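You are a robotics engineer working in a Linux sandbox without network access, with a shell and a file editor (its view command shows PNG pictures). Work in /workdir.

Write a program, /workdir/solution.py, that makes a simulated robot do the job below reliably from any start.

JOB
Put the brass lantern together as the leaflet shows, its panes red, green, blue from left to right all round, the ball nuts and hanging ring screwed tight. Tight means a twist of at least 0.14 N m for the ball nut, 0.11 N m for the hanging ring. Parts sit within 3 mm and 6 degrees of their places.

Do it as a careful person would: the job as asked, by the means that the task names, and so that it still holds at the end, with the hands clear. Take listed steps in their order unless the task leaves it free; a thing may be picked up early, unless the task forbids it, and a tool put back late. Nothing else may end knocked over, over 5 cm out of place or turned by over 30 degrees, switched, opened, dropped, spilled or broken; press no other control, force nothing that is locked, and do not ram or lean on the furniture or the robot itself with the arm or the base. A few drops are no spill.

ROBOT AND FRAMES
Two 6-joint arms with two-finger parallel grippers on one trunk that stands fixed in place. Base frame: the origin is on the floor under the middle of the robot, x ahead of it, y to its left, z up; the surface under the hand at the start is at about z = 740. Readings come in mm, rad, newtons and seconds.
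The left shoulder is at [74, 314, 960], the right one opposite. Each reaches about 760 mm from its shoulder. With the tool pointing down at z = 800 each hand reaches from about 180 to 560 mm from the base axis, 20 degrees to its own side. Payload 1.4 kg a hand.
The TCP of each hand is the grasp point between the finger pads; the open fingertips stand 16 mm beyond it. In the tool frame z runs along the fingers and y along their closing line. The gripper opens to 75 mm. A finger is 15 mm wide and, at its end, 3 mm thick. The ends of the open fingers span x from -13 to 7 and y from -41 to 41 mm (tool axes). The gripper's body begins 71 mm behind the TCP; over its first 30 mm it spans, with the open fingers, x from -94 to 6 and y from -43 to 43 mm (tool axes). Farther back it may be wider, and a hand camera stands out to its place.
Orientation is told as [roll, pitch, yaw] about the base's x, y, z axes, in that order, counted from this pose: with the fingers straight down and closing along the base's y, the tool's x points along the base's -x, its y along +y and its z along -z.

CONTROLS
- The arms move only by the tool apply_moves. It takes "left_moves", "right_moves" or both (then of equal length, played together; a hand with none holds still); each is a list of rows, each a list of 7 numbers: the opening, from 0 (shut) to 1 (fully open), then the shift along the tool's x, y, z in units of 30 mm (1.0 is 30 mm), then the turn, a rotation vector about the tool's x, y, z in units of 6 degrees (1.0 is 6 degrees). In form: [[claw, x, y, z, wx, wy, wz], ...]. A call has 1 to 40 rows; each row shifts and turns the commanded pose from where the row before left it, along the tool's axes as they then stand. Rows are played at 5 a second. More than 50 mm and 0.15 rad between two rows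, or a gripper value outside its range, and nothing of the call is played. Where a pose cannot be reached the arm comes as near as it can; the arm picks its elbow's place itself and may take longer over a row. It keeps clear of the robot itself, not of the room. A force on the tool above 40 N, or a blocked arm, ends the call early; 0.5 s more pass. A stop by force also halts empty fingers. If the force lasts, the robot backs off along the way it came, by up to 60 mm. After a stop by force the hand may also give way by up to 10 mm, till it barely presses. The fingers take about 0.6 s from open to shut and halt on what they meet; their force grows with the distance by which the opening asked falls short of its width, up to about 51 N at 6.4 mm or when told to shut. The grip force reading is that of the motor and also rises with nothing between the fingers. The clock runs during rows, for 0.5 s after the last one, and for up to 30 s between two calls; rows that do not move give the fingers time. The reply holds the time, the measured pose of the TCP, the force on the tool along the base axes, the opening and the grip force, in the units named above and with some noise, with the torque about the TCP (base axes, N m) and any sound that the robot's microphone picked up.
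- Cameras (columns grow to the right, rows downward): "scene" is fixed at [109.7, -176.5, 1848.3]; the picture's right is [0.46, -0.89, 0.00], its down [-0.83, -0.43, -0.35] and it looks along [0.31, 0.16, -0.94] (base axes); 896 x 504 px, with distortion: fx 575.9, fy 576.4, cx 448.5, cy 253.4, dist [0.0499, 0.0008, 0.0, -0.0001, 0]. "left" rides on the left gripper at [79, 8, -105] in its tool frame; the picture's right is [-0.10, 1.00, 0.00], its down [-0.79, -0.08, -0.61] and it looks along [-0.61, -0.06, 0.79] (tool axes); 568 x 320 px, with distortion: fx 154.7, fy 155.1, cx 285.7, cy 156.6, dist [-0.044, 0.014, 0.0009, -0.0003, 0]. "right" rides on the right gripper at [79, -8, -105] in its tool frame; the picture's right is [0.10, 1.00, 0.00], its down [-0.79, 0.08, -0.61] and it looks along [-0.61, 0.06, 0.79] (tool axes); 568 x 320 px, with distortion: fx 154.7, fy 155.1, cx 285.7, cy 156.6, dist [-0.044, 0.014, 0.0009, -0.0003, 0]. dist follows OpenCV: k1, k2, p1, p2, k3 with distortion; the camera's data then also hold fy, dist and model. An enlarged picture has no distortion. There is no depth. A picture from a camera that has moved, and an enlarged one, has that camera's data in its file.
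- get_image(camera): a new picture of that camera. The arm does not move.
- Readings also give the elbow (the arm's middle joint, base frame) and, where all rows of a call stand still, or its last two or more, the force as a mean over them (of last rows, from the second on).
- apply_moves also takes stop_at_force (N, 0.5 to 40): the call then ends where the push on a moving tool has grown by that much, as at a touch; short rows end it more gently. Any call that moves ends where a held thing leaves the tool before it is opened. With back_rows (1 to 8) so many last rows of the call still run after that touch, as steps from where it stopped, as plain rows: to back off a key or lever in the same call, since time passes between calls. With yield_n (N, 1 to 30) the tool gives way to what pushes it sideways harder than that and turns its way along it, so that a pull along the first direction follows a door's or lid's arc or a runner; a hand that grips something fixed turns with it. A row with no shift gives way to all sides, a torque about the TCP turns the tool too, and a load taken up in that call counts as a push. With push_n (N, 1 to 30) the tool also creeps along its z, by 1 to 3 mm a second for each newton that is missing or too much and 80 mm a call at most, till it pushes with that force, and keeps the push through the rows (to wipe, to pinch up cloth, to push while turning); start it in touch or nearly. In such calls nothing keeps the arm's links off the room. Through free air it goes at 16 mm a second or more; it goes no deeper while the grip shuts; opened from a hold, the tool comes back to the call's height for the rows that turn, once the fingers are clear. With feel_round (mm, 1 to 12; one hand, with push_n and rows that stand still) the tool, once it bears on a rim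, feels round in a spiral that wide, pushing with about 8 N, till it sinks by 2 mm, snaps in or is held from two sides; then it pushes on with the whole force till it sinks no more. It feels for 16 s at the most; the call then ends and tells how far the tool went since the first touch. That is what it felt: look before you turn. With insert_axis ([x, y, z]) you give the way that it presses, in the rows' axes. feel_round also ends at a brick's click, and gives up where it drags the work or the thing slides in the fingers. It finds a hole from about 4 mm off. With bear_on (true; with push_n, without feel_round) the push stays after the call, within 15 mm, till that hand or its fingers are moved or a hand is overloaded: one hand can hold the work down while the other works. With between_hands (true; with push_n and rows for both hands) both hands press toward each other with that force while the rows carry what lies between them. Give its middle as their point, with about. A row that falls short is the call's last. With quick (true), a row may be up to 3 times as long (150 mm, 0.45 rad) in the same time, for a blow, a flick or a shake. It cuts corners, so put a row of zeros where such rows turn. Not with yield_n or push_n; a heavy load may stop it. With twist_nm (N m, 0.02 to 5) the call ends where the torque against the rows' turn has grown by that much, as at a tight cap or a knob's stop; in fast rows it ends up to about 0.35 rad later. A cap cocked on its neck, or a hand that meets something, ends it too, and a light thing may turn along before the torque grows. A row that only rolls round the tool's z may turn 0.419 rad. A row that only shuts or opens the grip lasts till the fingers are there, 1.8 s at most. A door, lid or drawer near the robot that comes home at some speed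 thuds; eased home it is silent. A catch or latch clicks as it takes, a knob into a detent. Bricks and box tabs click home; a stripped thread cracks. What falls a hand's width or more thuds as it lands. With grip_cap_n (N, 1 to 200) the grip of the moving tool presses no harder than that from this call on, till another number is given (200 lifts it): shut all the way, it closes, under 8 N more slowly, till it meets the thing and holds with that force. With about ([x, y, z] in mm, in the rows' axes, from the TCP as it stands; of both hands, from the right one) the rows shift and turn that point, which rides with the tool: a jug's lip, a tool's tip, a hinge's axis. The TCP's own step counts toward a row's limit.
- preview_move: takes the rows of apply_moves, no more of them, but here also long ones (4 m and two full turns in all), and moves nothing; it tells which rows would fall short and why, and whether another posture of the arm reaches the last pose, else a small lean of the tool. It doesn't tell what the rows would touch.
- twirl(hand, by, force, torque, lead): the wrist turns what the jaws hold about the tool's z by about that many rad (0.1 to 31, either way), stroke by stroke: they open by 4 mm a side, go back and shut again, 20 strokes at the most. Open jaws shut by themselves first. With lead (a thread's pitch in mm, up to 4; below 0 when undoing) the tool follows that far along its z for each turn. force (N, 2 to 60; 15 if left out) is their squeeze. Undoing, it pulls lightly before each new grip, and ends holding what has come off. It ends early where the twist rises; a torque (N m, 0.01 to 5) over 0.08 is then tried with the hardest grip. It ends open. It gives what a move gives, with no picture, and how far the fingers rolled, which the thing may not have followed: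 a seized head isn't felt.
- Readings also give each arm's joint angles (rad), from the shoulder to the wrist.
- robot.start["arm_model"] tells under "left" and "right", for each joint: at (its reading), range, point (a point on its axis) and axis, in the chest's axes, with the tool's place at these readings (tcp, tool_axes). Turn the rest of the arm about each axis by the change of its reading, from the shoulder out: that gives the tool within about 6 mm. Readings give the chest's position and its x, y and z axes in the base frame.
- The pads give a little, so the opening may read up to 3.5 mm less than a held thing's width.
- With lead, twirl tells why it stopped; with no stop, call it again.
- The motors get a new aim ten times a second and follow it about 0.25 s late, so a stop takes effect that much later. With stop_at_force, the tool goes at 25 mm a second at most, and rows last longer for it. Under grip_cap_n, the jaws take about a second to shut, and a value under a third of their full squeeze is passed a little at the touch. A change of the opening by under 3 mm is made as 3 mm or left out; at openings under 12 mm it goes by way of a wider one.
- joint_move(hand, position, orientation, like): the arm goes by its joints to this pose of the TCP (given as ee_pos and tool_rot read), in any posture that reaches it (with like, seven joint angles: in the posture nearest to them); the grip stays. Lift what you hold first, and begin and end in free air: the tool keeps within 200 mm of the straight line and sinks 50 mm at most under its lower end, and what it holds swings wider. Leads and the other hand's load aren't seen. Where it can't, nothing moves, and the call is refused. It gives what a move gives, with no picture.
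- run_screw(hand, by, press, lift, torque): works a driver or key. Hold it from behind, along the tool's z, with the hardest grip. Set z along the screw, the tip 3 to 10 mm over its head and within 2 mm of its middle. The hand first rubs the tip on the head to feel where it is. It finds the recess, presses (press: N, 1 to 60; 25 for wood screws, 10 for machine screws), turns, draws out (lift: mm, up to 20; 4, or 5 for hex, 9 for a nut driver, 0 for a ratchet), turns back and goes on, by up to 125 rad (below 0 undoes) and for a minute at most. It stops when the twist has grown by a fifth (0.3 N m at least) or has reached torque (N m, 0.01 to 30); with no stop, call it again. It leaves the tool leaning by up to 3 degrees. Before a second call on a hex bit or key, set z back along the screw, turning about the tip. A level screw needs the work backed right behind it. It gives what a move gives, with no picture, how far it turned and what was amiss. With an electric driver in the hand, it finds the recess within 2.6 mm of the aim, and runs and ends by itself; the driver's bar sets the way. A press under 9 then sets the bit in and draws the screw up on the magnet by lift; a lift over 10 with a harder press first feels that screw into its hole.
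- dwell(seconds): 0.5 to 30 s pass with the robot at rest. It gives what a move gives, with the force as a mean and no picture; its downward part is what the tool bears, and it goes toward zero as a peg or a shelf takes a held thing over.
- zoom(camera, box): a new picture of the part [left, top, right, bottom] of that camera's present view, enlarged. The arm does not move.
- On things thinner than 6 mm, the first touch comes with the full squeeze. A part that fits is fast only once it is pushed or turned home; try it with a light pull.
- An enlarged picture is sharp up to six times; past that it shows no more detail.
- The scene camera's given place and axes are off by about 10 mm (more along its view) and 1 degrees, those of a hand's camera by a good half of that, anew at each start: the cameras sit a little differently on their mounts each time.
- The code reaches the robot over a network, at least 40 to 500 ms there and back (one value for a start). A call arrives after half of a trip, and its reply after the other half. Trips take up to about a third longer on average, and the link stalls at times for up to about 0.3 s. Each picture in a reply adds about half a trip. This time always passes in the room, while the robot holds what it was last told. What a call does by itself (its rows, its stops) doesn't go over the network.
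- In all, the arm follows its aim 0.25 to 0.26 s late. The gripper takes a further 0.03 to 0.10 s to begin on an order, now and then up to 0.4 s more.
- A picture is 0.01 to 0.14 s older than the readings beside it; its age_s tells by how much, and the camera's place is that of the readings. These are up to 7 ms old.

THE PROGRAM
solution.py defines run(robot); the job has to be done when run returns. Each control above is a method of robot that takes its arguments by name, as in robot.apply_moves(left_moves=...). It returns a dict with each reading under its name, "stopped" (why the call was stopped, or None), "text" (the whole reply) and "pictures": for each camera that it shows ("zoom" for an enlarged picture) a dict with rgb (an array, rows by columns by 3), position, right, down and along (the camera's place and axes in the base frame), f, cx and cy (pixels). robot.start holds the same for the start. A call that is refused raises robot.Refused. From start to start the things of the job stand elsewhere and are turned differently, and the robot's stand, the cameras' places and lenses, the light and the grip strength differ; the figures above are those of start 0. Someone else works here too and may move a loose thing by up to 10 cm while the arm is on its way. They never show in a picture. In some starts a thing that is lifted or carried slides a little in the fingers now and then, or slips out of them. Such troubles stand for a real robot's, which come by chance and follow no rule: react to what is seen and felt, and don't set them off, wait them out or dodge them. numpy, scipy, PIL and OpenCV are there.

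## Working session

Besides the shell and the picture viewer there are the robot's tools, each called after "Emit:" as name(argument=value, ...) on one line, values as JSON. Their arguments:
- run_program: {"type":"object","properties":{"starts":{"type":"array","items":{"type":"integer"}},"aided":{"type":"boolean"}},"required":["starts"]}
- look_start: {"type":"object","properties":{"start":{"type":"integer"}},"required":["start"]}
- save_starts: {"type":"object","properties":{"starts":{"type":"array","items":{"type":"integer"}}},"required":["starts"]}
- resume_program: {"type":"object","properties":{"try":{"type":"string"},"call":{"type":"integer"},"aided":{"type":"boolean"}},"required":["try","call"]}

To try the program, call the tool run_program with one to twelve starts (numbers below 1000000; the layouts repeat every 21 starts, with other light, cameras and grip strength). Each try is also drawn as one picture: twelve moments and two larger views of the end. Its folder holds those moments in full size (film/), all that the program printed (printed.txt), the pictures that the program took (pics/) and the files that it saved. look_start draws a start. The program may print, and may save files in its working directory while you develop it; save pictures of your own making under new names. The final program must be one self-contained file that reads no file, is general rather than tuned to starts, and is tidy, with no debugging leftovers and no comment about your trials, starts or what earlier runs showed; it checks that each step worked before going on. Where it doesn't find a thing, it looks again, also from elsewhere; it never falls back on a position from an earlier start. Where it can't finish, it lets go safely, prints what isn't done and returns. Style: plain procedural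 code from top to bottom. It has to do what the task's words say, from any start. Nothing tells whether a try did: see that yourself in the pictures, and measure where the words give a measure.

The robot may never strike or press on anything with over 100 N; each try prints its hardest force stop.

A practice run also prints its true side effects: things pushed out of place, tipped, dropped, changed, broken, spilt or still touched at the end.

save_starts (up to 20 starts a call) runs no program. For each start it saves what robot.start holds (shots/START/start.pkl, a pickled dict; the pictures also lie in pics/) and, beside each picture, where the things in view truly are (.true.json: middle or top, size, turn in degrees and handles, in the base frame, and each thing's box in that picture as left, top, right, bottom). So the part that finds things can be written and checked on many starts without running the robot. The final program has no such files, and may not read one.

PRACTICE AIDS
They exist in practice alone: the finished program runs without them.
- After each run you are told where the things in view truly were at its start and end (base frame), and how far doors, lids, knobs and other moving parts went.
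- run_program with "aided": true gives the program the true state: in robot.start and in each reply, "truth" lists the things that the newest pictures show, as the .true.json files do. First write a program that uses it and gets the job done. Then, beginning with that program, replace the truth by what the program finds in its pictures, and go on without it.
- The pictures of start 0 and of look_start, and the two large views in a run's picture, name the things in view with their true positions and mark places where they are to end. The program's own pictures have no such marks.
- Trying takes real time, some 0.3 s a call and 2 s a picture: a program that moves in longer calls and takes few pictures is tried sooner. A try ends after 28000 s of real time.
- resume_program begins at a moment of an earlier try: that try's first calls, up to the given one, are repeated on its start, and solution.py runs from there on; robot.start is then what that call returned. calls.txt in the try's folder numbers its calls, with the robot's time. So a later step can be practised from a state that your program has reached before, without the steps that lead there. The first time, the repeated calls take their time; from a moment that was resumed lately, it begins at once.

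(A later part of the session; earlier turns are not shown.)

```bash
cd /workdir/dev; cat src/60_find.py
```

```text
# ---------------------------------------------------------------- calibrating the arms on the frame

ERROR_SIZES = np.r_[np.array([1.5, 1.5, 1.5, 4, 2, 1.5]) * DEG, 12, 12, 6, np.array([0.5, 0.5, 0.3]) * DEG,
                    5, 5, 5, [0.5 * DEG] * 3]
FRAME_MIDDLE = shift(z=80)


def on_table(x, y, yaw):
    return shift(x, y, TABLE) @ spin(Z, yaw)


def middle_of(part):
    return (pose_of(part) @ shift(z=HEIGHT[part['kind']] / 2))[:3, 3]


def calibrate():
    """Finds the errors of both arms, and the frame's places, that explain all sightings of the frame."""
    sightings = job['sightings']

    def misfit(values):
        errors, places = values[:36].reshape(2, 18), values[36:].reshape(-1, 3)
        misses = [errors.ravel()]
        for hand, own in zip(SIDE, errors * ERROR_SIZES):
            if sightings[hand]:
                q, seen, stage = (np.array(column) for column in zip(*sightings[hand]))
                miss = inv(on_table(*places[stage].T) @ FRAME_MIDDLE) @ camera_pose(hand, q, own) @ seen @ FRAME_MIDDLE
                misses.append((untwist(miss) / np.repeat([0.7, 0.15 * DEG], 3)).ravel())
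        return np.concatenate(misses)

    guess = np.r_[np.ravel([arms[hand]['errors'] / ERROR_SIZES for hand in SIDE]), np.ravel(job['places'])]
    values = least_squares(misfit, guess, loss='soft_l1', f_scale=2, x_scale='jac', max_nfev=25).x
    for hand, own in zip(SIDE, values[:36].reshape(2, 18)):
        arms[hand]['errors'] = own * ERROR_SIZES
    job['places'] = list(values[36:].reshape(-1, 3))
    job['frame']['pose'] = on_table(*job['places'][-1])


def lantern():
    """The model of the frame with all that is built into it."""
    return joined(MODELS['frame'], *[moved(MODELS[part['kind']], part['seat']) for part in job['parts'] if 'seat' in part])


def match_frame(view, middle, reach, yaws):
    """The frame's pose as this view alone shows it, or None."""
    best = None
    poses = scan(view, job['frame'], middle, reach, on_table(0, 0, yaws), step=5.0)
    for pose in poses[:30:10]:
        pose, _ = climb([view], job['frame'], pose, np.r_[5, 5, 5, [2.5 * DEG] * 3], rounds=9)
        found = body(lantern(), pose, pose @ FRAME_MIDDLE, 10.0, 5 * DEG)
        fit([view], [found], shakes=[0.01])
        if best is None or found['score'] > best['score']:
            best = found
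        if best['score'] > 0.52:
            break
    return best['pose'] if best and best['score'] > 0.42 else None


def find_frame():
    """Looks over the table with either hand until the frame shows."""
    for hand, x, y in (('left', 490, 0), ('right', 490, 0), ('left', 350, 150), ('right', 450, -250), ('left', 490, 250)) * 2:
        spot = np.array([x, y, TABLE + 60])
        if arms[hand]['part'] is None and take_viewpoint(hand, spot, 380, (-0.5, 0.4 * SIDE[hand], 0.8), margin=40):
            pose = match_frame(snap(hand, spot, 230), spot, 220, around(48)[:8])
            if pose is not None:
                before = job['frame'].get('pose', pose)
                pose = max(pose @ CORNERS, key=lambda turned: turned[:3, 0] @ before[:3, 0])
                job['frame']['pose'], job['studs known'] = pose, False
                job['parts'][:1] = [job['frame']]
                return
        park(hand)
    raise RuntimeError('the frame was not found')


def sight_frame(hand, count):
    """Takes views of the frame from postures that differ as much as they can, and calibrates on them."""
    frame, sightings, views = job['frame'], job['sightings'][hand], []
    for _ in range(count + 4):
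        if len(views) == count:
            break
        middle, known = middle_of(frame), len(sightings) >= 3
        side = unit(shoulder(hand)[:3, 3] - middle) + Z * 0.6
        if not take_viewpoint(hand, middle, 280, side, 0.6, [q for q, _, _ in sightings], 25 if known else 40, [frame]):
            continue
        view = snap(hand, middle, 105 if known and views else 135)
        yaw = heading_of(frame['pose'][:3, 0])
        reach, yaws = (20, np.arange(-2, 3) * 4 * DEG) if known and views else (90, np.arange(-4, 4) * 7.5 * DEG)
        pose = match_frame(view, middle, reach, yaw + yaws)
        if pose is not None:
            sightings.append((view['q'], inv(view['camera']) @ pose, len(job['places']) - 1))
            views.append(view)
            calibrate()
    if len(views) < max(count - 2, 1):
        return False
    for view, (_, seen, _) in zip(views, sightings[-len(views):]):
        set_camera(view, frame['pose'] @ inv(seen))
    if not job['studs known']:
        turned = with_holes_right(views, 'frame', frame['pose'])
        job['places'][-1][2], job['studs known'] = heading_of(turned[:3, 0]), True
        frame['pose'] = turned
    del sightings[-len(views):]
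    for view in views:
        set_camera(view, camera_pose(hand, view['q']))
        found = body(lantern(), frame['pose'], frame['pose'] @ FRAME_MIDDLE, 4.0, 5 * DEG)
        fit([view], [found], shakes=[0.01])
        sightings.append((view['q'], inv(view['camera']) @ found['pose'], len(job['places']) - 1))
    calibrate()
    return True


def set_camera(view, camera):
    view.update(camera=camera, blinds=apply(camera @ inv(view['camera']), view['blinds']))


def park(hand):
    travel(hand, shift(260, 420 * SIDE[hand], 975) @ DOWN)


def set_up(robot):
    job.update(robot=robot, readings=robot.start, parts=[], places=[], sightings={hand: [] for hand in SIDE},
               frame={'kind': 'frame', 'colour': 'brass'}, random=np.random.default_rng(0),
               room=[block(400, 900, 0, 900, shift(570)), block(200, 900, 0, 1100, shift(850))])
    job['studs known'] = False
    for hand in SIDE:
        picture = robot.start['pictures'][hand]
        camera = at(picture['position'])
        camera[:3, :3] = Rotation.from_matrix(np.c_[picture['right'], picture['down'], picture['along']]).as_matrix()
        x, y = combos(np.linspace(220, 380, 15), np.linspace(100, 500, 25) * SIDE[hand])
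        pixels = project(lens_of(picture), apply(inv(camera), np.c_[x, y, 0 * x + TABLE]))
        wood = np.median(sample(tints_of(picture['rgb']), pixels[None])[0], axis=0)
        arms[hand] = {'errors': np.zeros(18), 'mount': inv(read_pose(hand)) @ camera, 'picture': picture,
                      'wood': wood, 'opening': 75.0, 'part': None}
        restart(hand)


# ---------------------------------------------------------------- finding the loose parts

PARTS = ([('crown', 'brass'), ('dome', 'brass'), ('cup', 'brass'), ('candle', 'pink')]
         + [('pane', colour) for colour in ('red', 'green', 'blue')] * 2 + [('ring', 'brass')] + [('nut', 'brass')] * 3)
# The ways a part may rest: its tilt in degrees, its roll about its own axis, the headings to try, its lowest point.
RESTS = {
    'crown': [(0, 0, around(36)[:6], 14)],
    'dome': [(0, 0, around(24)[:4], 5)],
    'cup': [(0, 0, [0], 5)],
    'candle': [(0, 0, [0], 4), (90, 0, around(16), 4)],
    'pane': [(0, 0, around(24)[:12], 8)],
    'ring': [(0, 0, around(16)[:8], 4), (102, 90, around(24), 3), (95, 65, around(24), 1), (95, 115, around(24), 1)],
    'nut': [(0, 0, [0], 4), (88, 0, around(16), 4), (112, 0, around(16), 3)],
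}
WOBBLE = {'pane': (1, 1, 5), 'crown': (2, 2, 4), 'nut': (10, 10, 10), 'ring': (10, 10, 10)}


def grounded(kind, poses, level):
    """The poses, with the part's middle over the origin and its lowest point at that level."""
    corners = apply(poses, MODELS[kind]['faces'].reshape(-1, 3))
    middles = apply(poses, [Z * HEIGHT[kind] / 2])[..., 0, :]
    return shift(-middles[..., 0], -middles[..., 1], level - corners[..., 2].min(-1)) @ poses


def rests_of(kind):
    return [grounded(kind, spin(Z, headings) @ spin(Y, tilt * DEG) @ spin(Z, roll * DEG), TABLE + level)
            for tilt, roll, headings, level in RESTS[kind]]


def mask_out(views, part):
    """Takes the pixels of a known part out of the search for others."""
    for view in views:
        seen = 1 - cv2.dilate(cover(view, apply(pose_of(part), MODELS[part['kind']]['faces'])), np.ones((3, 3)))
        for mask in view['masks'].values():
            mask *= seen


def in_sight(view, part, pose):
    """The share of the part that lies in the picture and is not masked out."""
    points = MODELS[part['kind']]['faces'].mean(1)
    pixels = project(view['lens'], apply(inv(view['camera']) @ pose, points))
    return (sample(view['masks'][part['colour']], pixels[None]) != 0).mean()


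def rating(views, part, pose):
    """The part's contrast at this pose, over the views that show it; and those views."""
    shares = [in_sight(view, part, pose) for view in views]
    showing = [view for view, share in zip(views, shares) if share > 0.5]
    total = sum(contrast(view, part, pose[None], probes(view, part, pose, 2.5))[0] for view in showing)
    return total / (sum(share for share in shares if share > 0.5) + 0.3 * (len(views) > 2) + 1e-3), showing


def match(views, part, spots, reach, least):
    """Looks near the spots, one for each view, for the part with at least that rating. Gives its fitted body, or None."""
    kind, step = part['kind'], 4.0 if reach > 30 else 2.0
    guesses = [(*rating(views, part, pose), pose) for rests in rests_of(kind) for view, spot in zip(views, spots)
               for pose in distinct(scan(view, part, spot, reach, rests, step), kind, 3)]
    climbed = [(least, [], None)]
    for score, showing, pose in sorted(guesses, key=lambda guess: -guess[0])[:10]:
        if showing and score > climbed[0][0] - 0.4:
            pose, _ = climb(showing, part, pose, np.r_[3, 3, 3, np.array(WOBBLE.get(kind, (4, 4, 6))) * DEG])
            climbed = sorted(climbed + [(*rating(views, part, pose), pose)], key=lambda guess: -guess[0])
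    fitted = []
    for score, showing, pose in climbed[:4]:
        if showing and score > max(climbed[0][0] - 0.15, least):
            found = resting_body(kind, pose, 4.0, 5 * DEG)
            fit(showing, [found], (5, 3, 2, 1.4, 1, 1), [1.0] * len(showing))
            fitted.append((found['score'] + 0.5 * score, found))
    return max(fitted, key=lambda each: each[0], default=(0, None))[1]


def resting_body(kind, pose, slack, turn):
    """A loose part to fit. The foot of a standing pane is hidden in its holder."""
    found = loose_body(kind, pose, slack, turn)
    if kind == 'pane' and tilt_of(pose) < 0.3:
        upper = MODELS[kind]['edges'][..., 2].max(1) > 5
        found['model'] = {key: value if key == 'faces' else value[upper] for key, value in MODELS[kind].items()}
    return found


def distinct(poses, kind, count):
    """The first poses that are not merely small shifts of earlier ones."""
    kept = []
    ends = apply(poses, [(0, 0, 0), (0, 0, HEIGHT[kind])])
    for _ in range(count):
        if len(poses):
            kept.append(poses[0])
            far = norm(ends - ends[0], axis=2).max(1) > 14
            poses, ends = poses[far], ends[far]
    return kept


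def survey(spots, side, parts, least):
    """Looks at the spots from that side and searches the pictures for the parts. Gives those not found."""
    views, seen = [], []
    for spot in spots:
        hand = 'left' if spot[1] > -30 else 'right'
        if arms[hand]['part'] is None and take_viewpoint(hand, spot, 350, side, 0.2):
            views.append(snap(hand, spot, 125))
            seen.append(spot)
    job['parts'] = [known for known in job['parts'] if not any(known is part for part in parts)]
    for known in job['parts']:
        mask_out(views, known)
    missing = []
    for part in parts:
        found = match(views, part, seen, 190, least)
        if found and found['score'] > 0.4:
            part['pose'] = found['pose']
            job['parts'].append(part)
            mask_out(views, part)
        else:
            missing.append(part)
    return missing


def find_parts(missing):
    """Searches the whole table, row by row and ever less strictly."""
    for x, slope, least in ((490, 1.7, 0.45), (560, 1, 0.42), (380, 6, 0.38), (270, 6, 0.35), (490, 1.2, 0.25)):
        if missing:
            missing = survey([np.array([x, y, TABLE + 30]) for y in range(-520, 561, 135)], (-1, 0, slope), missing, least)
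    if missing:
        raise RuntimeError('not found: ' + ', '.join(part['kind'] for part in missing))


def map_room():
    """Replaces the unknown space over the table by the rack's holders, the leaflet and what lies behind."""
    panes = [part['pose'] for part in job['parts'] if part['kind'] == 'pane']
    x, y = np.median(panes, axis=0)[:2, 3]
    leaflet = shift(x + 115, y - 550, TABLE) @ spin(Y, 22 * DEG) @ shift(100)
    job.update(holders=panes, table_edge=x - 325,
               room=[block(100, 300, 0, 330, leaflet), block(200, 900, 0, 1100, shift(x + 470))]
               + [block(23, 12, 0, 20, pose) for pose in panes])


def others_masked(view, part):
    for known in job['parts']:
        if known is not part and not any(known is arm['part'] for arm in arms.values()):
            mask_out([view], known)
    return view


def look_at(hand, part, reach):
    """Views from two sides of what lies within reach of the part's place."""
    middle, size, views = middle_of(part), SIZE[part['kind']], []
    toward = unit((shoulder(hand)[:3, 3] - middle) * (1, 1, 0))
    if part['kind'] == 'pane' and tilt_of(part['pose']) < 0.3:
        toward = part['pose'][:3, 1] * np.copysign(1, toward @ part['pose'][:3, 1])
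    for turn in np.array([-1, 1]) * job['random'].uniform(0.6, 0.85):
        side = spin(Z, turn)[:3, :3] @ toward + 1.1 * Z
        if take_viewpoint(hand, middle, 165 + size + 0.7 * reach, side, 0.2, ignore=[part]):
            views.append(others_masked(snap(hand, middle, size + min(reach, 130)), part))
    return views


def locate(hand, part):
    """Measures the part from two sides, searching for it if it has moved."""
    for attempt, reach in enumerate((25, 130, 25, 200, 25, 0, 25, 25)):
        if not reach:
            find_parts([part])
            continue
        views = look_at(hand, part, reach)
        found = match(views, part, [middle_of(part)] * 2, reach, 0.45 - 0.025 * attempt)
        if found:
            part['pose'] = found['pose']
            if reach == 25 and found['score'] > 0.45:
                return
    raise RuntimeError('the %s could not be measured' % part['kind'])
```

```bash
cd /workdir/dev; cat src/70_grip.py
```

```text
# ---------------------------------------------------------------- picking and putting down

# The cup is held from inside, told by a width below zero: fingers round it would not pass between the posts.
WIDTH = {'frame': 24.5, 'cup': -29, 'candle': 36, 'pane': 5, 'crown': 28.5, 'dome': 22, 'nut': 21.5, 'ring': 21.5}
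SQUEEZE = {'frame': 200, 'cup': 200, 'candle': 30, 'pane': 45, 'crown': 60, 'dome': 60, 'nut': 30, 'ring': 30}
SPARE = 18.0
# Where and how wide a part is gripped to stand it up.
WAIST = {'ring': (4.5, 21.5), 'nut': (7, 21.5), 'candle': (42, 36), 'cup': (14, 45), 'dome': (79, 22)}
# The heights over its seat at which a part is steered on the way in.
STAGES = {'cup': (136, 50, 11), 'candle': (134, 26), 'pane': (122, 116), 'crown': (34, 21), 'dome': (42, 13),
          'nut': (18, 13), 'ring': (15, 13)}


def grip_poses(point, yaw, pitch, depth):
    """Tool poses that put the fingertips that deep past the point. They close level and lean about that line."""
    return point @ spin(Z, yaw) @ spin(Y, pitch) @ DOWN @ shift(1, 0, depth - 16)


def screw_grip(yaw, height=0.0):
    return shift(z=height + 20.0) @ spin(Z, yaw) @ DOWN


def grips_on(kind):
    """The ways to hold a part for setting it in, as tool poses in its axes, and what each costs."""
    if kind == 'pane':
        yaw, pitch, offset = combos([0, PI], np.linspace(-0.7, 0.7, 15), [-4, 0, 4, 8])
        return grip_poses(shift(z=102), yaw, pitch, 8) @ shift(offset), abs(pitch) + 0.03 * abs(offset)
    if kind == 'crown':
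        side, yaw, pitch = combos(np.arange(6), [-PI / 2, PI / 2], np.linspace(-0.6, 0.6, 7))
        return grip_poses(SIDES[side] @ shift(52.4, 0, 4), yaw, pitch, 6), 1.5 * abs(pitch)
    if kind in ('nut', 'ring'):
        yaw = around(24 if kind == 'nut' else 2)
        return screw_grip(yaw), 0 * yaw
    if kind == 'cup':
        yaw = around(24)
        return grip_poses(shift(z=24), yaw, -0.25, 11) @ shift(-1), 0 * yaw
    height, depth, pitches = {'candle': (57, 6, np.linspace(-0.6, 0.2, 9)), 'dome': (79, 5, np.linspace(-0.9, 0.9, 10))}[kind]
    yaw, pitch = combos(around(24), pitches)
    return grip_poses(shift(z=height), yaw, pitch, depth), 0.5 * abs(pitch)


def seats_like(kind, seat):
    """All poses in the frame that are as good as this seat."""
    return seat @ spin(Z, around({'pane': 2, 'crown': 3, 'dome': 6}.get(kind, 24)))


def within_reach(hand, seat):
    """The ring's seat, leaning toward the shoulder as little as the wrist needs at that height."""
    pose = job['frame']['pose'] @ seat
    toward = heading_of(apply(inv(pose), [shoulder(hand)[:3, 3]])[0])
    leans = shift(z=9) @ spin(Z, toward) @ spin(Y, np.arange(8) * DEG)
    fits = joints_for(hand, pose @ leans @ screw_grip(PI, 5))[:, 3] < HIGHEST[3] - 0.005
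    return seat @ leans[fits.argmax()] @ spin(Z, -toward) @ shift(z=-9)


def hover(kind, seats, height):
    """The pose(s) at that height over the seats. A pane waits inside its slot at first, clear of the studs."""
    inward = 0.27 * (kind == 'pane' and height == STAGES[kind][0])
    return at(-inward * seats[..., :3, 3] * (1, 1, 0)) @ seats @ shift(z=height)


def seat_costs(hand, part, seats, grips, margin=-1):
    """The cost of setting the part in at each of the seats (columns) with each of the grips (rows)."""
    kind = part['kind']
    way = np.stack([hover(kind, seats, height) for height in (STAGES[kind][0], STAGES[kind][-1], 3)], 1)
    routes = job['frame']['pose'] @ way @ grips[:, None, None]
    _, first, same = np.unique(routes[:, :, 0].reshape(-1, 16).round(2) + 0.0, axis=0, return_index=True, return_inverse=True)
    blocks = obstacles(hand, [part, job['frame']] if kind == 'cup' else [part], False)
    costs = penalties(hand, routes.reshape(-1, 3, 4, 4)[first], abs(WIDTH[kind]) + 3, blocks, margin, 9)
    costs = costs[same.ravel()].reshape(len(grips), len(seats))
    if kind == 'cup':
        heading = heading_of((seats @ grips[:, None])[..., :3, 0])
        costs += np.where(np.cos(6 * heading) > 0.7, 1 - np.cos(3 * heading), np.inf)
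    if kind in ('nut', 'ring'):
        costs += abs(SIDE[hand] * joints_for(hand, routes[:, :, 0])[..., 5] - 1) / 3
    return costs


def lowest_point(part):
    return apply(part['pose'], MODELS[part['kind']]['faces'].reshape(-1, 3))[:, 2].min()


def pick_costs(hand, part, grips, width, ignore=()):
    tools = part['pose'] @ grips
    routes = np.stack([tools @ shift(z=-45), tools @ shift(z=-20), tools, shift(z=35) @ tools], 1)
    ground = lowest_point(part) - (8 if part['kind'] == 'crown' else 0)
    return penalties(hand, routes, abs(width + SPARE), obstacles(hand, [part, *ignore], False), 0, 10, ground)


def holds(hand, part):
    return max(abs(part['width']) - 5, 0.8) < gap(hand) < abs(part['width']) + 4


def is_empty(hand):
    return abs(gap(hand) - arms[hand]['opening']) < 0.8


def shut_on(hand, part):
    set_fingers(hand, 0 if part['width'] > 0 else 6 - part['width'], grip_cap_n=SQUEEZE[part['kind']])
    arms[hand]['part'] = part if holds(hand, part) else None
    return holds(hand, part)


def grasp(hand, part, grip, width):
    """Checks the part's place once more from just before it, and shuts the fingers on it."""
    kind = part['kind']
    set_fingers(hand, abs(width + SPARE))
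    if not travel(hand, part['pose'] @ grip @ shift(z=-45)):
        return False
    near = snap(hand, middle_of(part), SIZE[kind] + 20)
    nudge = shift_to_edges(near, resting_body(kind, part['pose'], 1, 1)['model'], part['pose'], 10)
    found = resting_body(kind, at(nudge) @ part['pose'], 2.0, 0.7 * DEG)
    fit([near], [found], shakes=[0.01])
    if found['score'] < 0.42:
        return False
    part.update(pose=found['pose'], grip=grip, width=width)
    tool = part['pose'] @ grip
    take_up_slack(hand)
    if glide(hand, tool @ shift(z=-20)):
        settle(hand, tool @ shift(z=-20))
        glide(hand, tool, pace=0.2)
        if shut_on(hand, part):
            return True
    let_go(hand, width + SPARE, -45 * tool[:3, 2])
    return False


def let_go(hand, opening, retreat):
    arms[hand]['part'] = None
    for _ in range(3):
        set_fingers(hand, abs(opening), grip_cap_n=200)
        if abs(gap(hand) - arms[hand]['opening']) < 3:
            break
    glide(hand, at(retreat) @ goal_pose(hand))


def lift(hand):
    """Lifts the part. If it slides so far that the grip changes, it is set back."""
    part, tool = arms[hand]['part'], goal_pose(hand)
    glide(hand, shift(z=35) @ tool, pace=0.2)
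    if holds(hand, part):
        return True
    if not is_empty(hand):
        glide(hand, shift(z=6) @ tool, pace=0.15)
    let_go(hand, part['width'] + SPARE, 40 * Z)
    return False


def held_pose(hand):
    return tool_pose(hand) @ inv(arms[hand]['part']['grip'])


def still_holds(hand):
    """Tells whether the part may still be in the fingers; if not, notes where to look for it."""
    part = arms[hand]['part']
    if part is not None and not holds(hand, part):
        call('dwell', seconds=1)
        if is_empty(hand):
            part['pose'], arms[hand]['part'] = shift(*held_pose(hand)[:2, 3], TABLE), None
    return arms[hand]['part'] is not None


def varied(part, costs):
    """The costs, jumbled the more the more often the part has been tried."""
    return costs + 0.4 * part.get('tries', 0) * job['random'].random(len(costs))


def pick_for(hand, part, seat):
    """Picks the part with a grip that lets it be set in. Gives None if there is no such grip."""
    kind = part['kind']
    grips, own_costs = grips_on(kind)
    for skew in np.array([0, 3, -3, 6, -6, 10, -10] if kind == 'pane' else [0]) * DEG:
        skewed = grips @ shift(z=8) @ spin(X, skew) @ shift(z=-8)
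        costs = own_costs + pick_costs(hand, part, skewed, WIDTH[kind])
        best = np.argsort(costs)[:min(np.isfinite(costs).sum(), 120)]
        if len(best):
            costs = varied(part, costs[best]) + seat_costs(hand, part, seats_like(kind, seat), grips[best]).min(1)
            if costs.min() < np.inf:
                choice = best[costs.argmin()]
                held = grasp(hand, part, skewed[choice], WIDTH[kind])
                part['grip'] = grips[choice]
                return held and lift(hand)
    return None


def free_spots(hand, part):
    """The places on the table before this arm that lie farthest from other things."""
    x, y = combos(job['table_edge'] + np.arange(100, 201, 25), SIDE[hand] * np.arange(100, 481, 20))
    spots = np.c_[x, y, 0 * x + TABLE]
    room = distance_to(obstacles(hand, [part], False), spots + 15 * Z)
    merit = np.minimum(room, 130) - 0.3 * abs(norm(spots[:, :2] - shoulder(hand)[:2, 3], axis=1) - 300)
    return np.array(distinct(at(spots[np.argsort(-merit)]), 'nut', 4))


def best_rest(hand, part, grips, costs, width):
    """The grip and the pose in which to put the part down: nearly upright, or else lying handy for a slanting grip."""
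    kind, spots, blocks = part['kind'], free_spots(hand, part), obstacles(hand, [part], False)
    places = (spots[:, None] @ spin(Z, around(12))).reshape(-1, 4, 4)
    slanting = places[:, None] @ grip_poses(shift(12, 0, 10), PI, -0.75, 4) @ shift(z=np.array([-45, 0]))
    handy = np.minimum(penalties(hand, slanting, abs(width + SPARE), blocks, 0, 12), 6)
    tips = np.outer([-1, 1], [0, 9, 18, 100] + [27] * (kind == 'nut')).ravel()[1:] * DEG
    index, tip = combos(np.arange(len(grips)), tips)
    leaning = grounded(kind, spin(grips[index, :3, 1], tip), 1.0)
    leaning = spin(Z, -heading_of(leaning[:, :3, 2])) @ leaning
    usable = np.flatnonzero((leaning @ grips[index])[:, 2, 2] < -0.4)
    choice, place = combos(usable, np.arange(len(places)))
    index, tip, rests = index[choice], abs(tip[choice]), places[place] @ leaning[choice]
    tools = rests @ grips[index]
    routes = np.stack([shift(z=30) @ tools, tools, tools @ shift(z=-45)], 1)
    costs = costs[index] + np.where(tip < 1, 10 * tip, 8 + 2 * handy[place]) + 0.01 * place
    costs += penalties(hand, routes, abs(width + SPARE), blocks, 0, 12)
    if not np.isfinite(costs).any():
        raise RuntimeError('there is no way to put the %s down' % kind)
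    return grips[index[costs.argmin()]], rests[costs.argmin()]


def turning_grips(part, by_loop):
    """The ways to take a part from above to stand it up, and its width there."""
    height, width = (LOOP[2, 3], 36) if by_loop else WAIST[part['kind']]
    yaws = [-PI / 2, PI / 2] if by_loop else heading_of(part['pose'][2]) + around(24)
    grips = grip_poses(shift(z=height), *combos(yaws, np.arange(-2.5, 2.51, 0.1)), 4)
    tools = part['pose'] @ grips
    usable = (tools[:, 2, 2] < -0.5) & (abs(tools[:, 2, 1]) < (0.2 if by_loop else 0.6))
    if part['kind'] == 'ring' and not by_loop:
        x, y, z = apply(inv(grips) @ LOOP, spin(Z, around(24))[:, :3, 0] * 16.3).T
        usable &= ~((abs(y) > 7.5) & (z < 19) & (x < 10) & (x > np.interp(z, FINGER[:, 0], FINGER[:, 1]) - 3)).any(0)
    return grips[usable], width


def stand_up(hand, part):
    """Brings a part that lies or is hard to reach to a free spot, as nearly upright as the wrist can turn it."""
    small = [each for each in job['parts'] if each['kind'] in ('nut', 'ring') and 'seat' not in each]
    for by_loop, brushed in [(False, ()), (False, small)] * (part['kind'] in WAIST) + [(True, small)] * (part['kind'] == 'ring'):
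        grips, width = turning_grips(part, by_loop)
        costs = pick_costs(hand, part, grips, width, brushed) + 6 * abs((part['pose'] @ grips)[:, 2, 1])
        grips, costs = grips[costs < np.inf], costs[costs < np.inf]
        if len(grips):
            best = np.union1d(np.argsort(costs + 4 * grips[:, 2, 2])[:24], np.argsort(costs)[:8])
            grip, rest = best_rest(hand, part, grips[best], costs[best], width)
            if grasp(hand, part, grip, width) and lift(hand):
                put_down(hand, rest)
            return
    raise RuntimeError('the %s cannot be reached' % part['kind'])


def put_down(hand, rest):
    part = arms[hand]['part']
    tool = rest @ part['grip']
    if not travel(hand, shift(z=30) @ tool) and holds(hand, part):
        raise RuntimeError('there is no way to put the %s down' % part['kind'])
    if not still_holds(hand):
        return False
    settle(hand, shift(z=30) @ tool)
    tips = apply(tool, [(x, y, 16) for x in (-6, 7.5) for y in (-20, 20)])[:, 2].min()
    glide(hand, shift(z=max(-2, TABLE + 2 - tips)) @ tool, pace=0.15)
    part['pose'] = rest
    let_go(hand, max(part['width'], 36 * (part['kind'] == 'ring'), key=abs) + SPARE, -45 * tool[:3, 2])
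    return True


def set_aside(hand):
    """Puts down on a free spot what the hand holds."""
    if still_holds(hand):
        part = arms[hand]['part']
        put_down(hand, best_rest(hand, part, part['grip'][None], np.zeros(1), part['width'])[1])


# ---------------------------------------------------------------- bringing the frame within reach

def work_place():
    """A free spot where both hands reach over the finished lantern."""
    x, y = combos(max(280, job['table_edge'] + 80) + np.arange(0, 21, 5), np.arange(85, 111, 5))
    blocks = np.array([row for part in job['parts'] if part is not job['frame']
                       for row in placed(BLOCKS[part['kind']], part['pose'])])
    crowding = np.clip(135 - distance_to(blocks, np.c_[x, y, 0 * x + TABLE + 15]), 0, None)
    best = (np.hypot(x - 280, y - 100) + 3 * crowding).argmin()
    return np.array([x[best], y[best], TABLE])


def pull_choices(hand, step):
    """The best grip on a post for pulling the frame by the step, and by shares of it, with their costs."""
    frame, choices = job['frame'], []
    post, height, yaw, pitch = combos(np.arange(6), [85, 105, 125], [0, PI], np.linspace(-0.8, 0.8, 17))
    grips = grip_poses(CORNERS[post] @ shift(63.5, 0, height), yaw, pitch, 12)
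    tools = frame['pose'] @ grips
    trailing = 1 - (frame['pose'] @ CORNERS[post])[:, :3, 0] @ unit(step)
    digging = np.clip(unit(tools[:, :3, :3] @ (44, 0, 200)) @ unit(step) + 0.35, 0, None)
    costs = 2 * trailing + 4 * digging + 0.5 * abs(pitch) + 0.004 * height
    costs += penalties(hand, tools[:, None] @ shift(z=np.array([-45, -20, 0])), WIDTH['frame'] + SPARE,
                       obstacles(hand, (), False), 3, 9)
    for share in (1, 0.7, 0.4):
        routes = at(np.linspace(0, share, 5)[:, None] * step) @ tools[:, None]
        routes = np.concatenate([routes[:, :1] @ shift(z=-45), routes, routes[:, -1:] @ shift(z=-50)], 1)
        total = costs + 6 * (1 - share) + penalties(hand, routes, WIDTH['frame'], obstacles(hand, [frame], False), 15, 35)
        choices.append((total.min(), hand, grips[total.argmin()], share))
    return choices


def drag(hand, step):
    """Drags the held frame. The soft joints are led by the force that it takes, and by a lift that eases it."""
    take_up_slack(hand)
    start, count, force = tool_pose(hand), int(norm(step) / 45) + 1, 4 * unit(step) + 6 * Z
    for stage in range(count + 4):
        pose = at(min(stage / count, 1) * step) @ start
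        q = joints_for(hand, pose)
        if not play(hand, paced(hand, np.linspace(arms[hand]['goal'], q + lead(hand, q, force), 10), 0.2)):
            break
        lag = (pose - tool_pose(hand))[:3, 3] * (1, 1, 0)
        if norm(lag) > 60 or (stage >= count and norm(lag) < 5):
            break
        force += np.clip(0.12 * lag, -2, 2)
    play(hand, paced(hand, np.linspace(arms[hand]['goal'], read_joints(hand), 5), 0.2))
    job['frame']['pose'] = at((tool_pose(hand) - start)[:3, 3] * (1, 1, 0)) @ job['frame']['pose']


def pull_frame(step):
    """Slides the frame by a post, by that step or as much of it as an arm can."""
    cost, hand, grip, share = min(pull_choices('left', step) + pull_choices('right', step), key=lambda choice: choice[0])
    if cost == np.inf:
        raise RuntimeError('the frame cannot be reached')
    park(other(hand))
    if grasp(hand, job['frame'], grip, WIDTH['frame']):
        drag(hand, share * step)
        let_go(hand, WIDTH['frame'] + SPARE, -50 * goal_pose(hand)[:3, 2])
    follow_frame(hand, 1)


def follow_frame(hand, count):
    """Measures the frame anew after it has been moved."""
    for _ in range(3):
        pose = job['frame']['pose']
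        job['places'].append(np.r_[pose[:2, 3], heading_of(pose[:3, 0])])
        if sight_frame(hand, count):
            return
        find_frame()
    raise RuntimeError('the frame could not be measured')


def fetch_frame():
    end = work_place()
    for _ in range(6):
        step = end - job['frame']['pose'][:3, 3]
        if norm(step) < 14:
            break
        pull_frame((step + 20 * X) * (1, 0, 0) if step[0] < -60 and abs(step[1]) > 30 else step)
    job['studs known'] = False
    for hand in SIDE:
        park(other(hand))
        if not sight_frame(hand, 4):
            follow_frame(hand, 4)
```

```bash
cd /workdir/dev; cat src/80_build.py src/90_main.py
```

```text
# ---------------------------------------------------------------- setting the parts in

# How far over its seat a part first meets what guides it, how far down it then goes,
# and how far from its axis the guiding happens.
ENTRY = {'cup': (6, 0, 0), 'candle': (21, 0, 0), 'pane': (112, 0, 26), 'crown': (17, 0, 63),
         'dome': (8, 0, 40), 'nut': (9, 6, 0), 'ring': (9, 4.5, 0)}


def watch(hand, target, face):
    """Brings this hand's camera to where it sees the target from the side, clear of where the other hand will go."""
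    worker = tool_pose(other(hand))
    side = unit((shoulder(hand)[:3, 3] - target) * (1, 1, 0)) + 0.45 * Z
    swept = [drum(108, -200, -40, shift(z=-drop) @ worker) for drop in (0, 120)]
    return any(take_viewpoint(hand, target, distance, side, spread, margin=15, keep_off=swept, face=face)
               for distance, spread in ((240, 0.3 if face is None else 0.5), (330, 0.6)))


def part_body(hand, part, pose, slack, turn):
    """The part to fit. A held pane can only slide and turn in the plane of the pads."""
    if part['kind'] == 'pane' and arms[hand]['part'] is part:
        return body(MODELS['pane'], pose, tool_pose(hand), np.array([slack, 0.3, slack]), np.array([0.2 * DEG, turn, 0.3 * DEG]))
    return loose_body(part['kind'], pose, slack, turn)


def measure(hand, part, pose, target, turn=3 * DEG):
    """What is built so far and the part, fitted to what both cameras show round the target."""
    kind, frame = part['kind'], job['frame']
    views = [snap(eye, target, max(SIZE[kind] + 20, 50)) for eye in (hand, other(hand))]
    model = moved(MODELS['dome'], parts_of('dome')[0]['seat']) if kind == 'ring' else lantern()
    base = body(model, frame['pose'], at(target), 2.0, (2.0 if kind == 'ring' else 0.5) * DEG)
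    found = part_body(hand, part, pose, 3.0, turn)
    fit(views, [base, found], (8, 6, 4, 3, 2, 1.4, 1, 1), [0.01, 1.5])
    if found['scores'][1] < 0.45 < base['score']:
        rival = search_near(hand, views, part, pose, base)
        found = rival if rival['score'] > found['score'] + 0.06 else found
    if kind != 'ring' and base['score'] > 0.5:
        frame['pose'] = on_table(*base['pose'][:2, 3], heading_of(base['pose'][:3, 0]))
    return base, found


def search_near(hand, views, part, pose, base):
    """The part's fit when it has slid or turned too far for its edges to be caught directly."""
    kind, rivals = part['kind'], []
    pivot, axis = (pose, Z) if kind == 'ring' else (tool_pose(hand), Y)
    for angle in np.array([0, -10, 10, -20, 20]) * DEG:
        turned = pivot @ spin(axis, angle) @ inv(pivot) @ pose
        nudge = shift_to_edges(views[1], MODELS[kind], turned, 14)
        if kind == 'pane':
            nudge -= turned[:3, 1] * (turned[:3, 1] @ nudge)
        rivals.append(part_body(hand, part, at(nudge) @ turned, 5.0, 5 * DEG))
        fit(views, [dict(base), rivals[-1]], (6, 4, 3, 2, 1.4, 1), [0.01, 1.5])
    return max(rivals, key=lambda rival: rival['score'])


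def steer(hand, part, seat, heights):
    """Brings the held part over its seat, down through the heights. Gives the seat's pose as this arm sees it, or None."""
    kind, heights, tries = part['kind'], list(heights), 0
    place = job['frame']['pose'] @ seat
    while tries < 6:
        target = (place @ shift(z=heights[0] + (20 if kind == 'pane' else 0)))[:3, 3]
        base, found = measure(hand, part, held_pose(hand), target)
        if not holds(hand, part) or min(base['score'], found['scores'][1]) < 0.38:
            return None
        if kind == 'cup':
            found['pose'][:3, :3] = held_pose(hand)[:3, :3]
        if kind != 'cup' or found['scores'][0] > 0.42:
            part['grip'] = inv(found['pose']) @ tool_pose(hand)
        place, tries = base['pose'] @ seat, tries + 1
        error = untwist(inv(base['pose'] @ hover(kind, seat, heights[0])) @ held_pose(hand))
        miss = np.hypot(norm(error[:2]), ENTRY[kind][2] * error[5]) + 12 * norm(error[3:5])
        if len(heights) == 1 and abs(error[2]) < 2.5 and miss < 0.65 + 0.25 * tries:
            return place
        if len(heights) > 1 and miss < 3:
            heights, tries = heights[1:], 0
        gain = np.clip(1.2 - 0.2 * tries, 0.6, 1)
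        goal = between(held_pose(hand), base['pose'] @ hover(kind, seat, heights[0]), [gain])[0]
        take_up_slack(hand)
        glide(hand, goal @ part['grip'], pace=0.2)
    return place if len(heights) == 1 and miss < 3.5 else None


def height_over(hand, place):
    return (inv(place) @ held_pose(hand))[2, 3]


def enter(hand, part, place):
    """Dabs the part onto its place, each time a little elsewhere, until it goes in."""
    entry, end, _ = ENTRY[part['kind']]
    take_up_slack(hand)
    top, down, drift = goal_pose(hand), shift(z=entry - 8 - height_over(hand, place)), np.zeros(3)
    for attempt in range(7):
        offset = 0.6 * attempt ** 0.5 * spin(Z, 2.4 * attempt)[:3, 0]
        aside = at(offset - drift) @ top
        glide(hand, *[aside, aside][:2 * attempt], down @ aside, pace=0.1)
        if height_over(hand, place) < max(entry - 3.5, end + 1):
            return True
        drift += np.clip((held_pose(hand) - place)[:3, 3] - offset, -1.5, 1.5) * (1, 1, 0) / (attempt + 1.5)
    glide(hand, top)
    return False


def lower(hand, part, place):
    """Lowers a part that has entered, a little at a time. Tells whether it is far enough down to be let go."""
    end = ENTRY[part['kind']][1]
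    for _ in range(8):
        height = height_over(hand, place)
        if height < end + 3:
            return True
        step = min(height - end + 1, 40 if height > 45 else 25)
        take_up_slack(hand)
        glide(hand, shift(z=-step) @ goal_pose(hand), pace=0.17)
        if height - height_over(hand, place) < step - 3:
            if height_over(hand, place) < end + (20 if part['kind'] == 'pane' else 5):
                return True
            glide(hand, shift(z=step - height + height_over(hand, place)) @ goal_pose(hand))
    return False


def rise_to(hand, place, height):
    glide(hand, shift(z=height - height_over(hand, place)) @ goal_pose(hand), pace=0.2)


def bring_over(hand, part, seat):
    """Carries the held part to just above the frame. Gives the best way round for it, or None."""
    kind, seats = part['kind'], seats_like(part['kind'], seat)
    costs = seat_costs(hand, part, seats, part['grip'][None])[0]
    if costs.min() == np.inf:
        costs = seat_costs(hand, part, seats, part['grip'][None], -12)[0]
    seat = seats[varied(part, costs).argmin()]
    over = job['frame']['pose'] @ hover(kind, seat, STAGES[kind][0])
    park(other(hand))
    if costs.min() == np.inf or not travel(hand, shift(z=4) @ over @ part['grip']):
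        return None
    take_up_slack(hand)
    glide(hand, over @ part['grip'], pace=0.15)
    target = over[:3, 3] - Z * STAGES[kind][0] / 4
    return seat if watch(other(hand), target, over[:3, 1] if kind == 'pane' else None) else None


def release(hand, part, seat, place, tight):
    """Lets go of the part and checks it. Takes it again if it lies just beside its seat."""
    kind, tool, believed = part['kind'], goal_pose(hand), held_pose(hand)
    if kind == 'ring':
        seat = seat @ spin(Z, yaw_over(hand, place))
    let_go(hand, 75 if kind == 'ring' else part['width'] + 12, Z * {'cup': 110, 'candle': 85, 'ring': 8}.get(kind, 35))
    if tight:
        part['seat'] = seat
        return True
    pose = job['frame']['pose'] @ seat
    base, found = measure(hand, part, pose, (pose @ shift(z=HEIGHT[kind] / 2))[:3, 3], 1 * DEG)
    part['pose'], error = found['pose'], untwist(inv(base['pose'] @ seat) @ found['pose'])
    if found['score'] < 0.35:
        return False
    if abs(error[2]) < 3 and abs(error[1]) < 4 and abs(error[0]) < 7 and norm(error[3:5]) < 5 * DEG:
        part['seat'] = seat
    elif kind not in TIGHT and norm(error[:2]) < 10 and norm(error[3:5]) < 12 * DEG:
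        tool = at((found['pose'] - believed)[:3, 3]) @ tool
        glide(hand, shift(z=20) @ tool, tool, pace=0.2)
        if not shut_on(hand, part):
            let_go(hand, part['width'] + 12, Z * 60)
    return 'seat' in part


def set_in(hand, part, seat):
    """Sets the held part in. Tells whether it sits; if not, the hand may still hold it."""
    kind, heights = part['kind'], STAGES[part['kind']]
    seat = bring_over(hand, part, seat)
    if seat is None:
        return False
    for _ in range(4):
        place = steer(hand, part, seat, heights)
        if place is None:
            break
        if enter(hand, part, place) and lower(hand, part, place):
            tight = kind in TIGHT and screw(hand, part, seat, place)
            if release(hand, part, seat, place, tight):
                if kind in TIGHT and not tight:
                    raise RuntimeError('the %s is on, but did not get tight' % kind)
                return True
        if not still_holds(hand):
            return False
        heights = STAGES[kind][-2 if kind == 'cup' else -1:]
        rise_to(hand, place, heights[0])
    if still_holds(hand):
        rise_to(hand, job['frame']['pose'] @ seat, STAGES[kind][0] + 4)
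    return False


def install(part, seat):
    """Picks the part and sets it in, as often as it takes."""
    hand = 'left' if part['kind'] in ('pane', 'nut', 'ring') else 'right'
    for _ in range(8):
        park(other(hand))
        locate(hand, part)
        if pick_for(hand, part, seat) is None:
            stand_up(hand, part)
        for attempt in range(3):
            if still_holds(hand) and holds(hand, part):
                if attempt:
                    follow_frame(other(hand), 2)
                if set_in(hand, part, seat):
                    return
                part['tries'] = part.get('tries', 0) + 1
        set_aside(hand)
    raise RuntimeError('the %s could not be set in' % part['kind'])


# ---------------------------------------------------------------- screwing

# The twist to give, well over what counts as tight, and what the wrist's own friction adds to its reading.
TIGHT = {'nut': 0.25, 'ring': 0.21}
WRIST_DRAG = 0.06


def sweep(hand, place):
    """The yaw about the place's axis at which a stroke can begin, and how far the hand can turn from there."""
    yaws = around(120)
    q = joints_for(hand, place @ screw_grip(yaws, 4))
    order = np.argsort(-SIDE[hand] * q[:, 5])
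    run = max(np.split(order, np.flatnonzero(leeway(q[order]) < 0.01)), key=len)[1:]
    return yaws[run[0]], (len(run) - 1) * yaws[1]


def yaw_over(hand, place, near=0.0):
    return near + heading_of((inv(place @ spin(Z, near)) @ tool_pose(hand) @ DOWN)[:3, 0])


def roll(hand, place, start, end, height, **options):
    """Turns the hand about the place's axis from one yaw to the other."""
    count = int(abs(end - start) / 0.33) + 2
    speeds = np.minimum(np.minimum(np.arange(count) + 1, count - np.arange(count)) / 2, 1)
    yaws = start + (end - start) * np.cumsum(speeds) / speeds.sum()
    return play(hand, list(joints_for(hand, place @ screw_grip(yaws, height))), quick=True, **options)


def twist_felt(hand):
    return job['readings'][hand + '_moment'][2] - WRIST_DRAG


def tighten(hand, kind, place, yaw, last):
    """Turns on in small steps with a hard grip. Gives the greatest twist felt."""
    set_fingers(hand, 0, grip_cap_n=60)
    felt = 0.0
    for step, end in enumerate(np.arange(yaw - 0.05, last, -0.05)[:14]):
        roll(hand, place, end + 0.05, end, -0.5)
        felt = max(felt, twist_felt(hand))
        if felt > TIGHT[kind] or (step > 5 and felt < 0.07):
            break
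    return felt


def screw(hand, part, seat, place):
    """Screws the part down stroke by stroke, and tightens it. Tells whether it is tight."""
    kind, height = part['kind'], ENTRY[part['kind']][1]
    first, span = sweep(hand, place)
    stride = min(span - 0.5, PI) if kind == 'ring' else span - 0.4
    set_fingers(hand, 0, grip_cap_n=30)
    for stroke in range(24):
        start = yaw_over(hand, place, first - span / 2)
        free = start < first - stride or roll(hand, place, start, first - stride, height - 1.5, twist_nm=0.1)
        yaw = yaw_over(hand, place, first - span / 2)
        height = max(height - (start - yaw) / (2 * PI), 0)
        if height < 1.5 and (not free or twist_felt(hand) > 0.08):
            if tighten(hand, kind, place, yaw, first - span) > 0.8 * TIGHT[kind]:
                return True
            yaw = yaw_over(hand, place, first - span / 2)
        set_fingers(hand, 54 if kind == 'ring' else 31)
        again = first if kind == 'nut' else yaw + PI if yaw + PI < first + 0.2 else yaw
        roll(hand, place, yaw, min(again, first), height)
        if stroke % 4 == 0 or height < 1:
            pose = place @ shift(z=height) @ spin(Z, again)
            base, found = measure(hand, part, pose, pose[:3, 3])
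            offset = (inv(base['pose'] @ seat) @ found['pose'])[:3, 3]
            if min(base['score'], found['score']) > 0.3 and norm(offset[:2]) < 3:
                place, height = base['pose'] @ seat, max(offset[2], 0)
            settle(hand, place @ screw_grip(min(again, first), height))
        set_fingers(hand, 0, grip_cap_n=30)
        if not holds(hand, part):
            return False
    return False


# ---------------------------------------------------------------- the job

def install_next(kind, seat, colour=None):
    """Sets in the loose part of that kind that is easiest to get at."""
    loose = [part for part in parts_of(kind, colour) if 'seat' not in part]
    part = min(loose, key=lambda part: norm(middle_of(part) - shoulder('left')[:3, 3]))
    install(part, seat)


def get_ready():
    find_frame()
    follow_frame('left', 7)
    park('left')
    if not sight_frame('right', 7):
        follow_frame('right', 7)
    park('right')
    find_parts([{'kind': kind, 'colour': colour} for kind, colour in PARTS])
    map_room()
    fetch_frame()


def fit_panes():
    """The three panes at the back first, then those in front; seen from outside they run red, green, blue."""
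    back = 2 * np.argmax((job['frame']['pose'] @ SIDES[1::2])[:, 0, 0])
    for index, colour in enumerate(('blue', 'red', 'green') * 2):
        install_next('pane', SIDES[(back + index) % 6] @ shift(SLOT, 0, FLOOR) @ spin(Z, PI / 2), colour)


def assemble():
    install_next('cup', shift(z=FLOOR))
    install_next('candle', shift(z=FLOOR + 3))
    fit_panes()
    install_next('crown', shift(z=POST_TOP))
    for stud in STUDS:
        install_next('nut', stud @ shift(z=POST_TOP + 8))
    install_next('dome', shift(z=POST_TOP))
    install_next('ring', within_reach('left', shift(z=POST_TOP + 86)))


def run(robot):
    set_up(robot)
    try:
        get_ready()
        assemble()
        print('The lantern is put together.')
    except (RuntimeError, robot.Refused) as trouble:
        built = [part['kind'] for part in job['parts'] if 'seat' in part]
        left = [kind for index, (kind, _) in enumerate(PARTS) if [k for k, _ in PARTS[:index]].count(kind) >= built.count(kind)]
        print('Stopped: %s. Not built in: %s.' % (trouble, ', '.join(left) or 'nothing'))
    for hand in SIDE:
        try:
            set_aside(hand)
            park(hand)
        except (RuntimeError, robot.Refused) as trouble:
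            print('The %s hand could not be cleared: %s.' % (hand, trouble))
```

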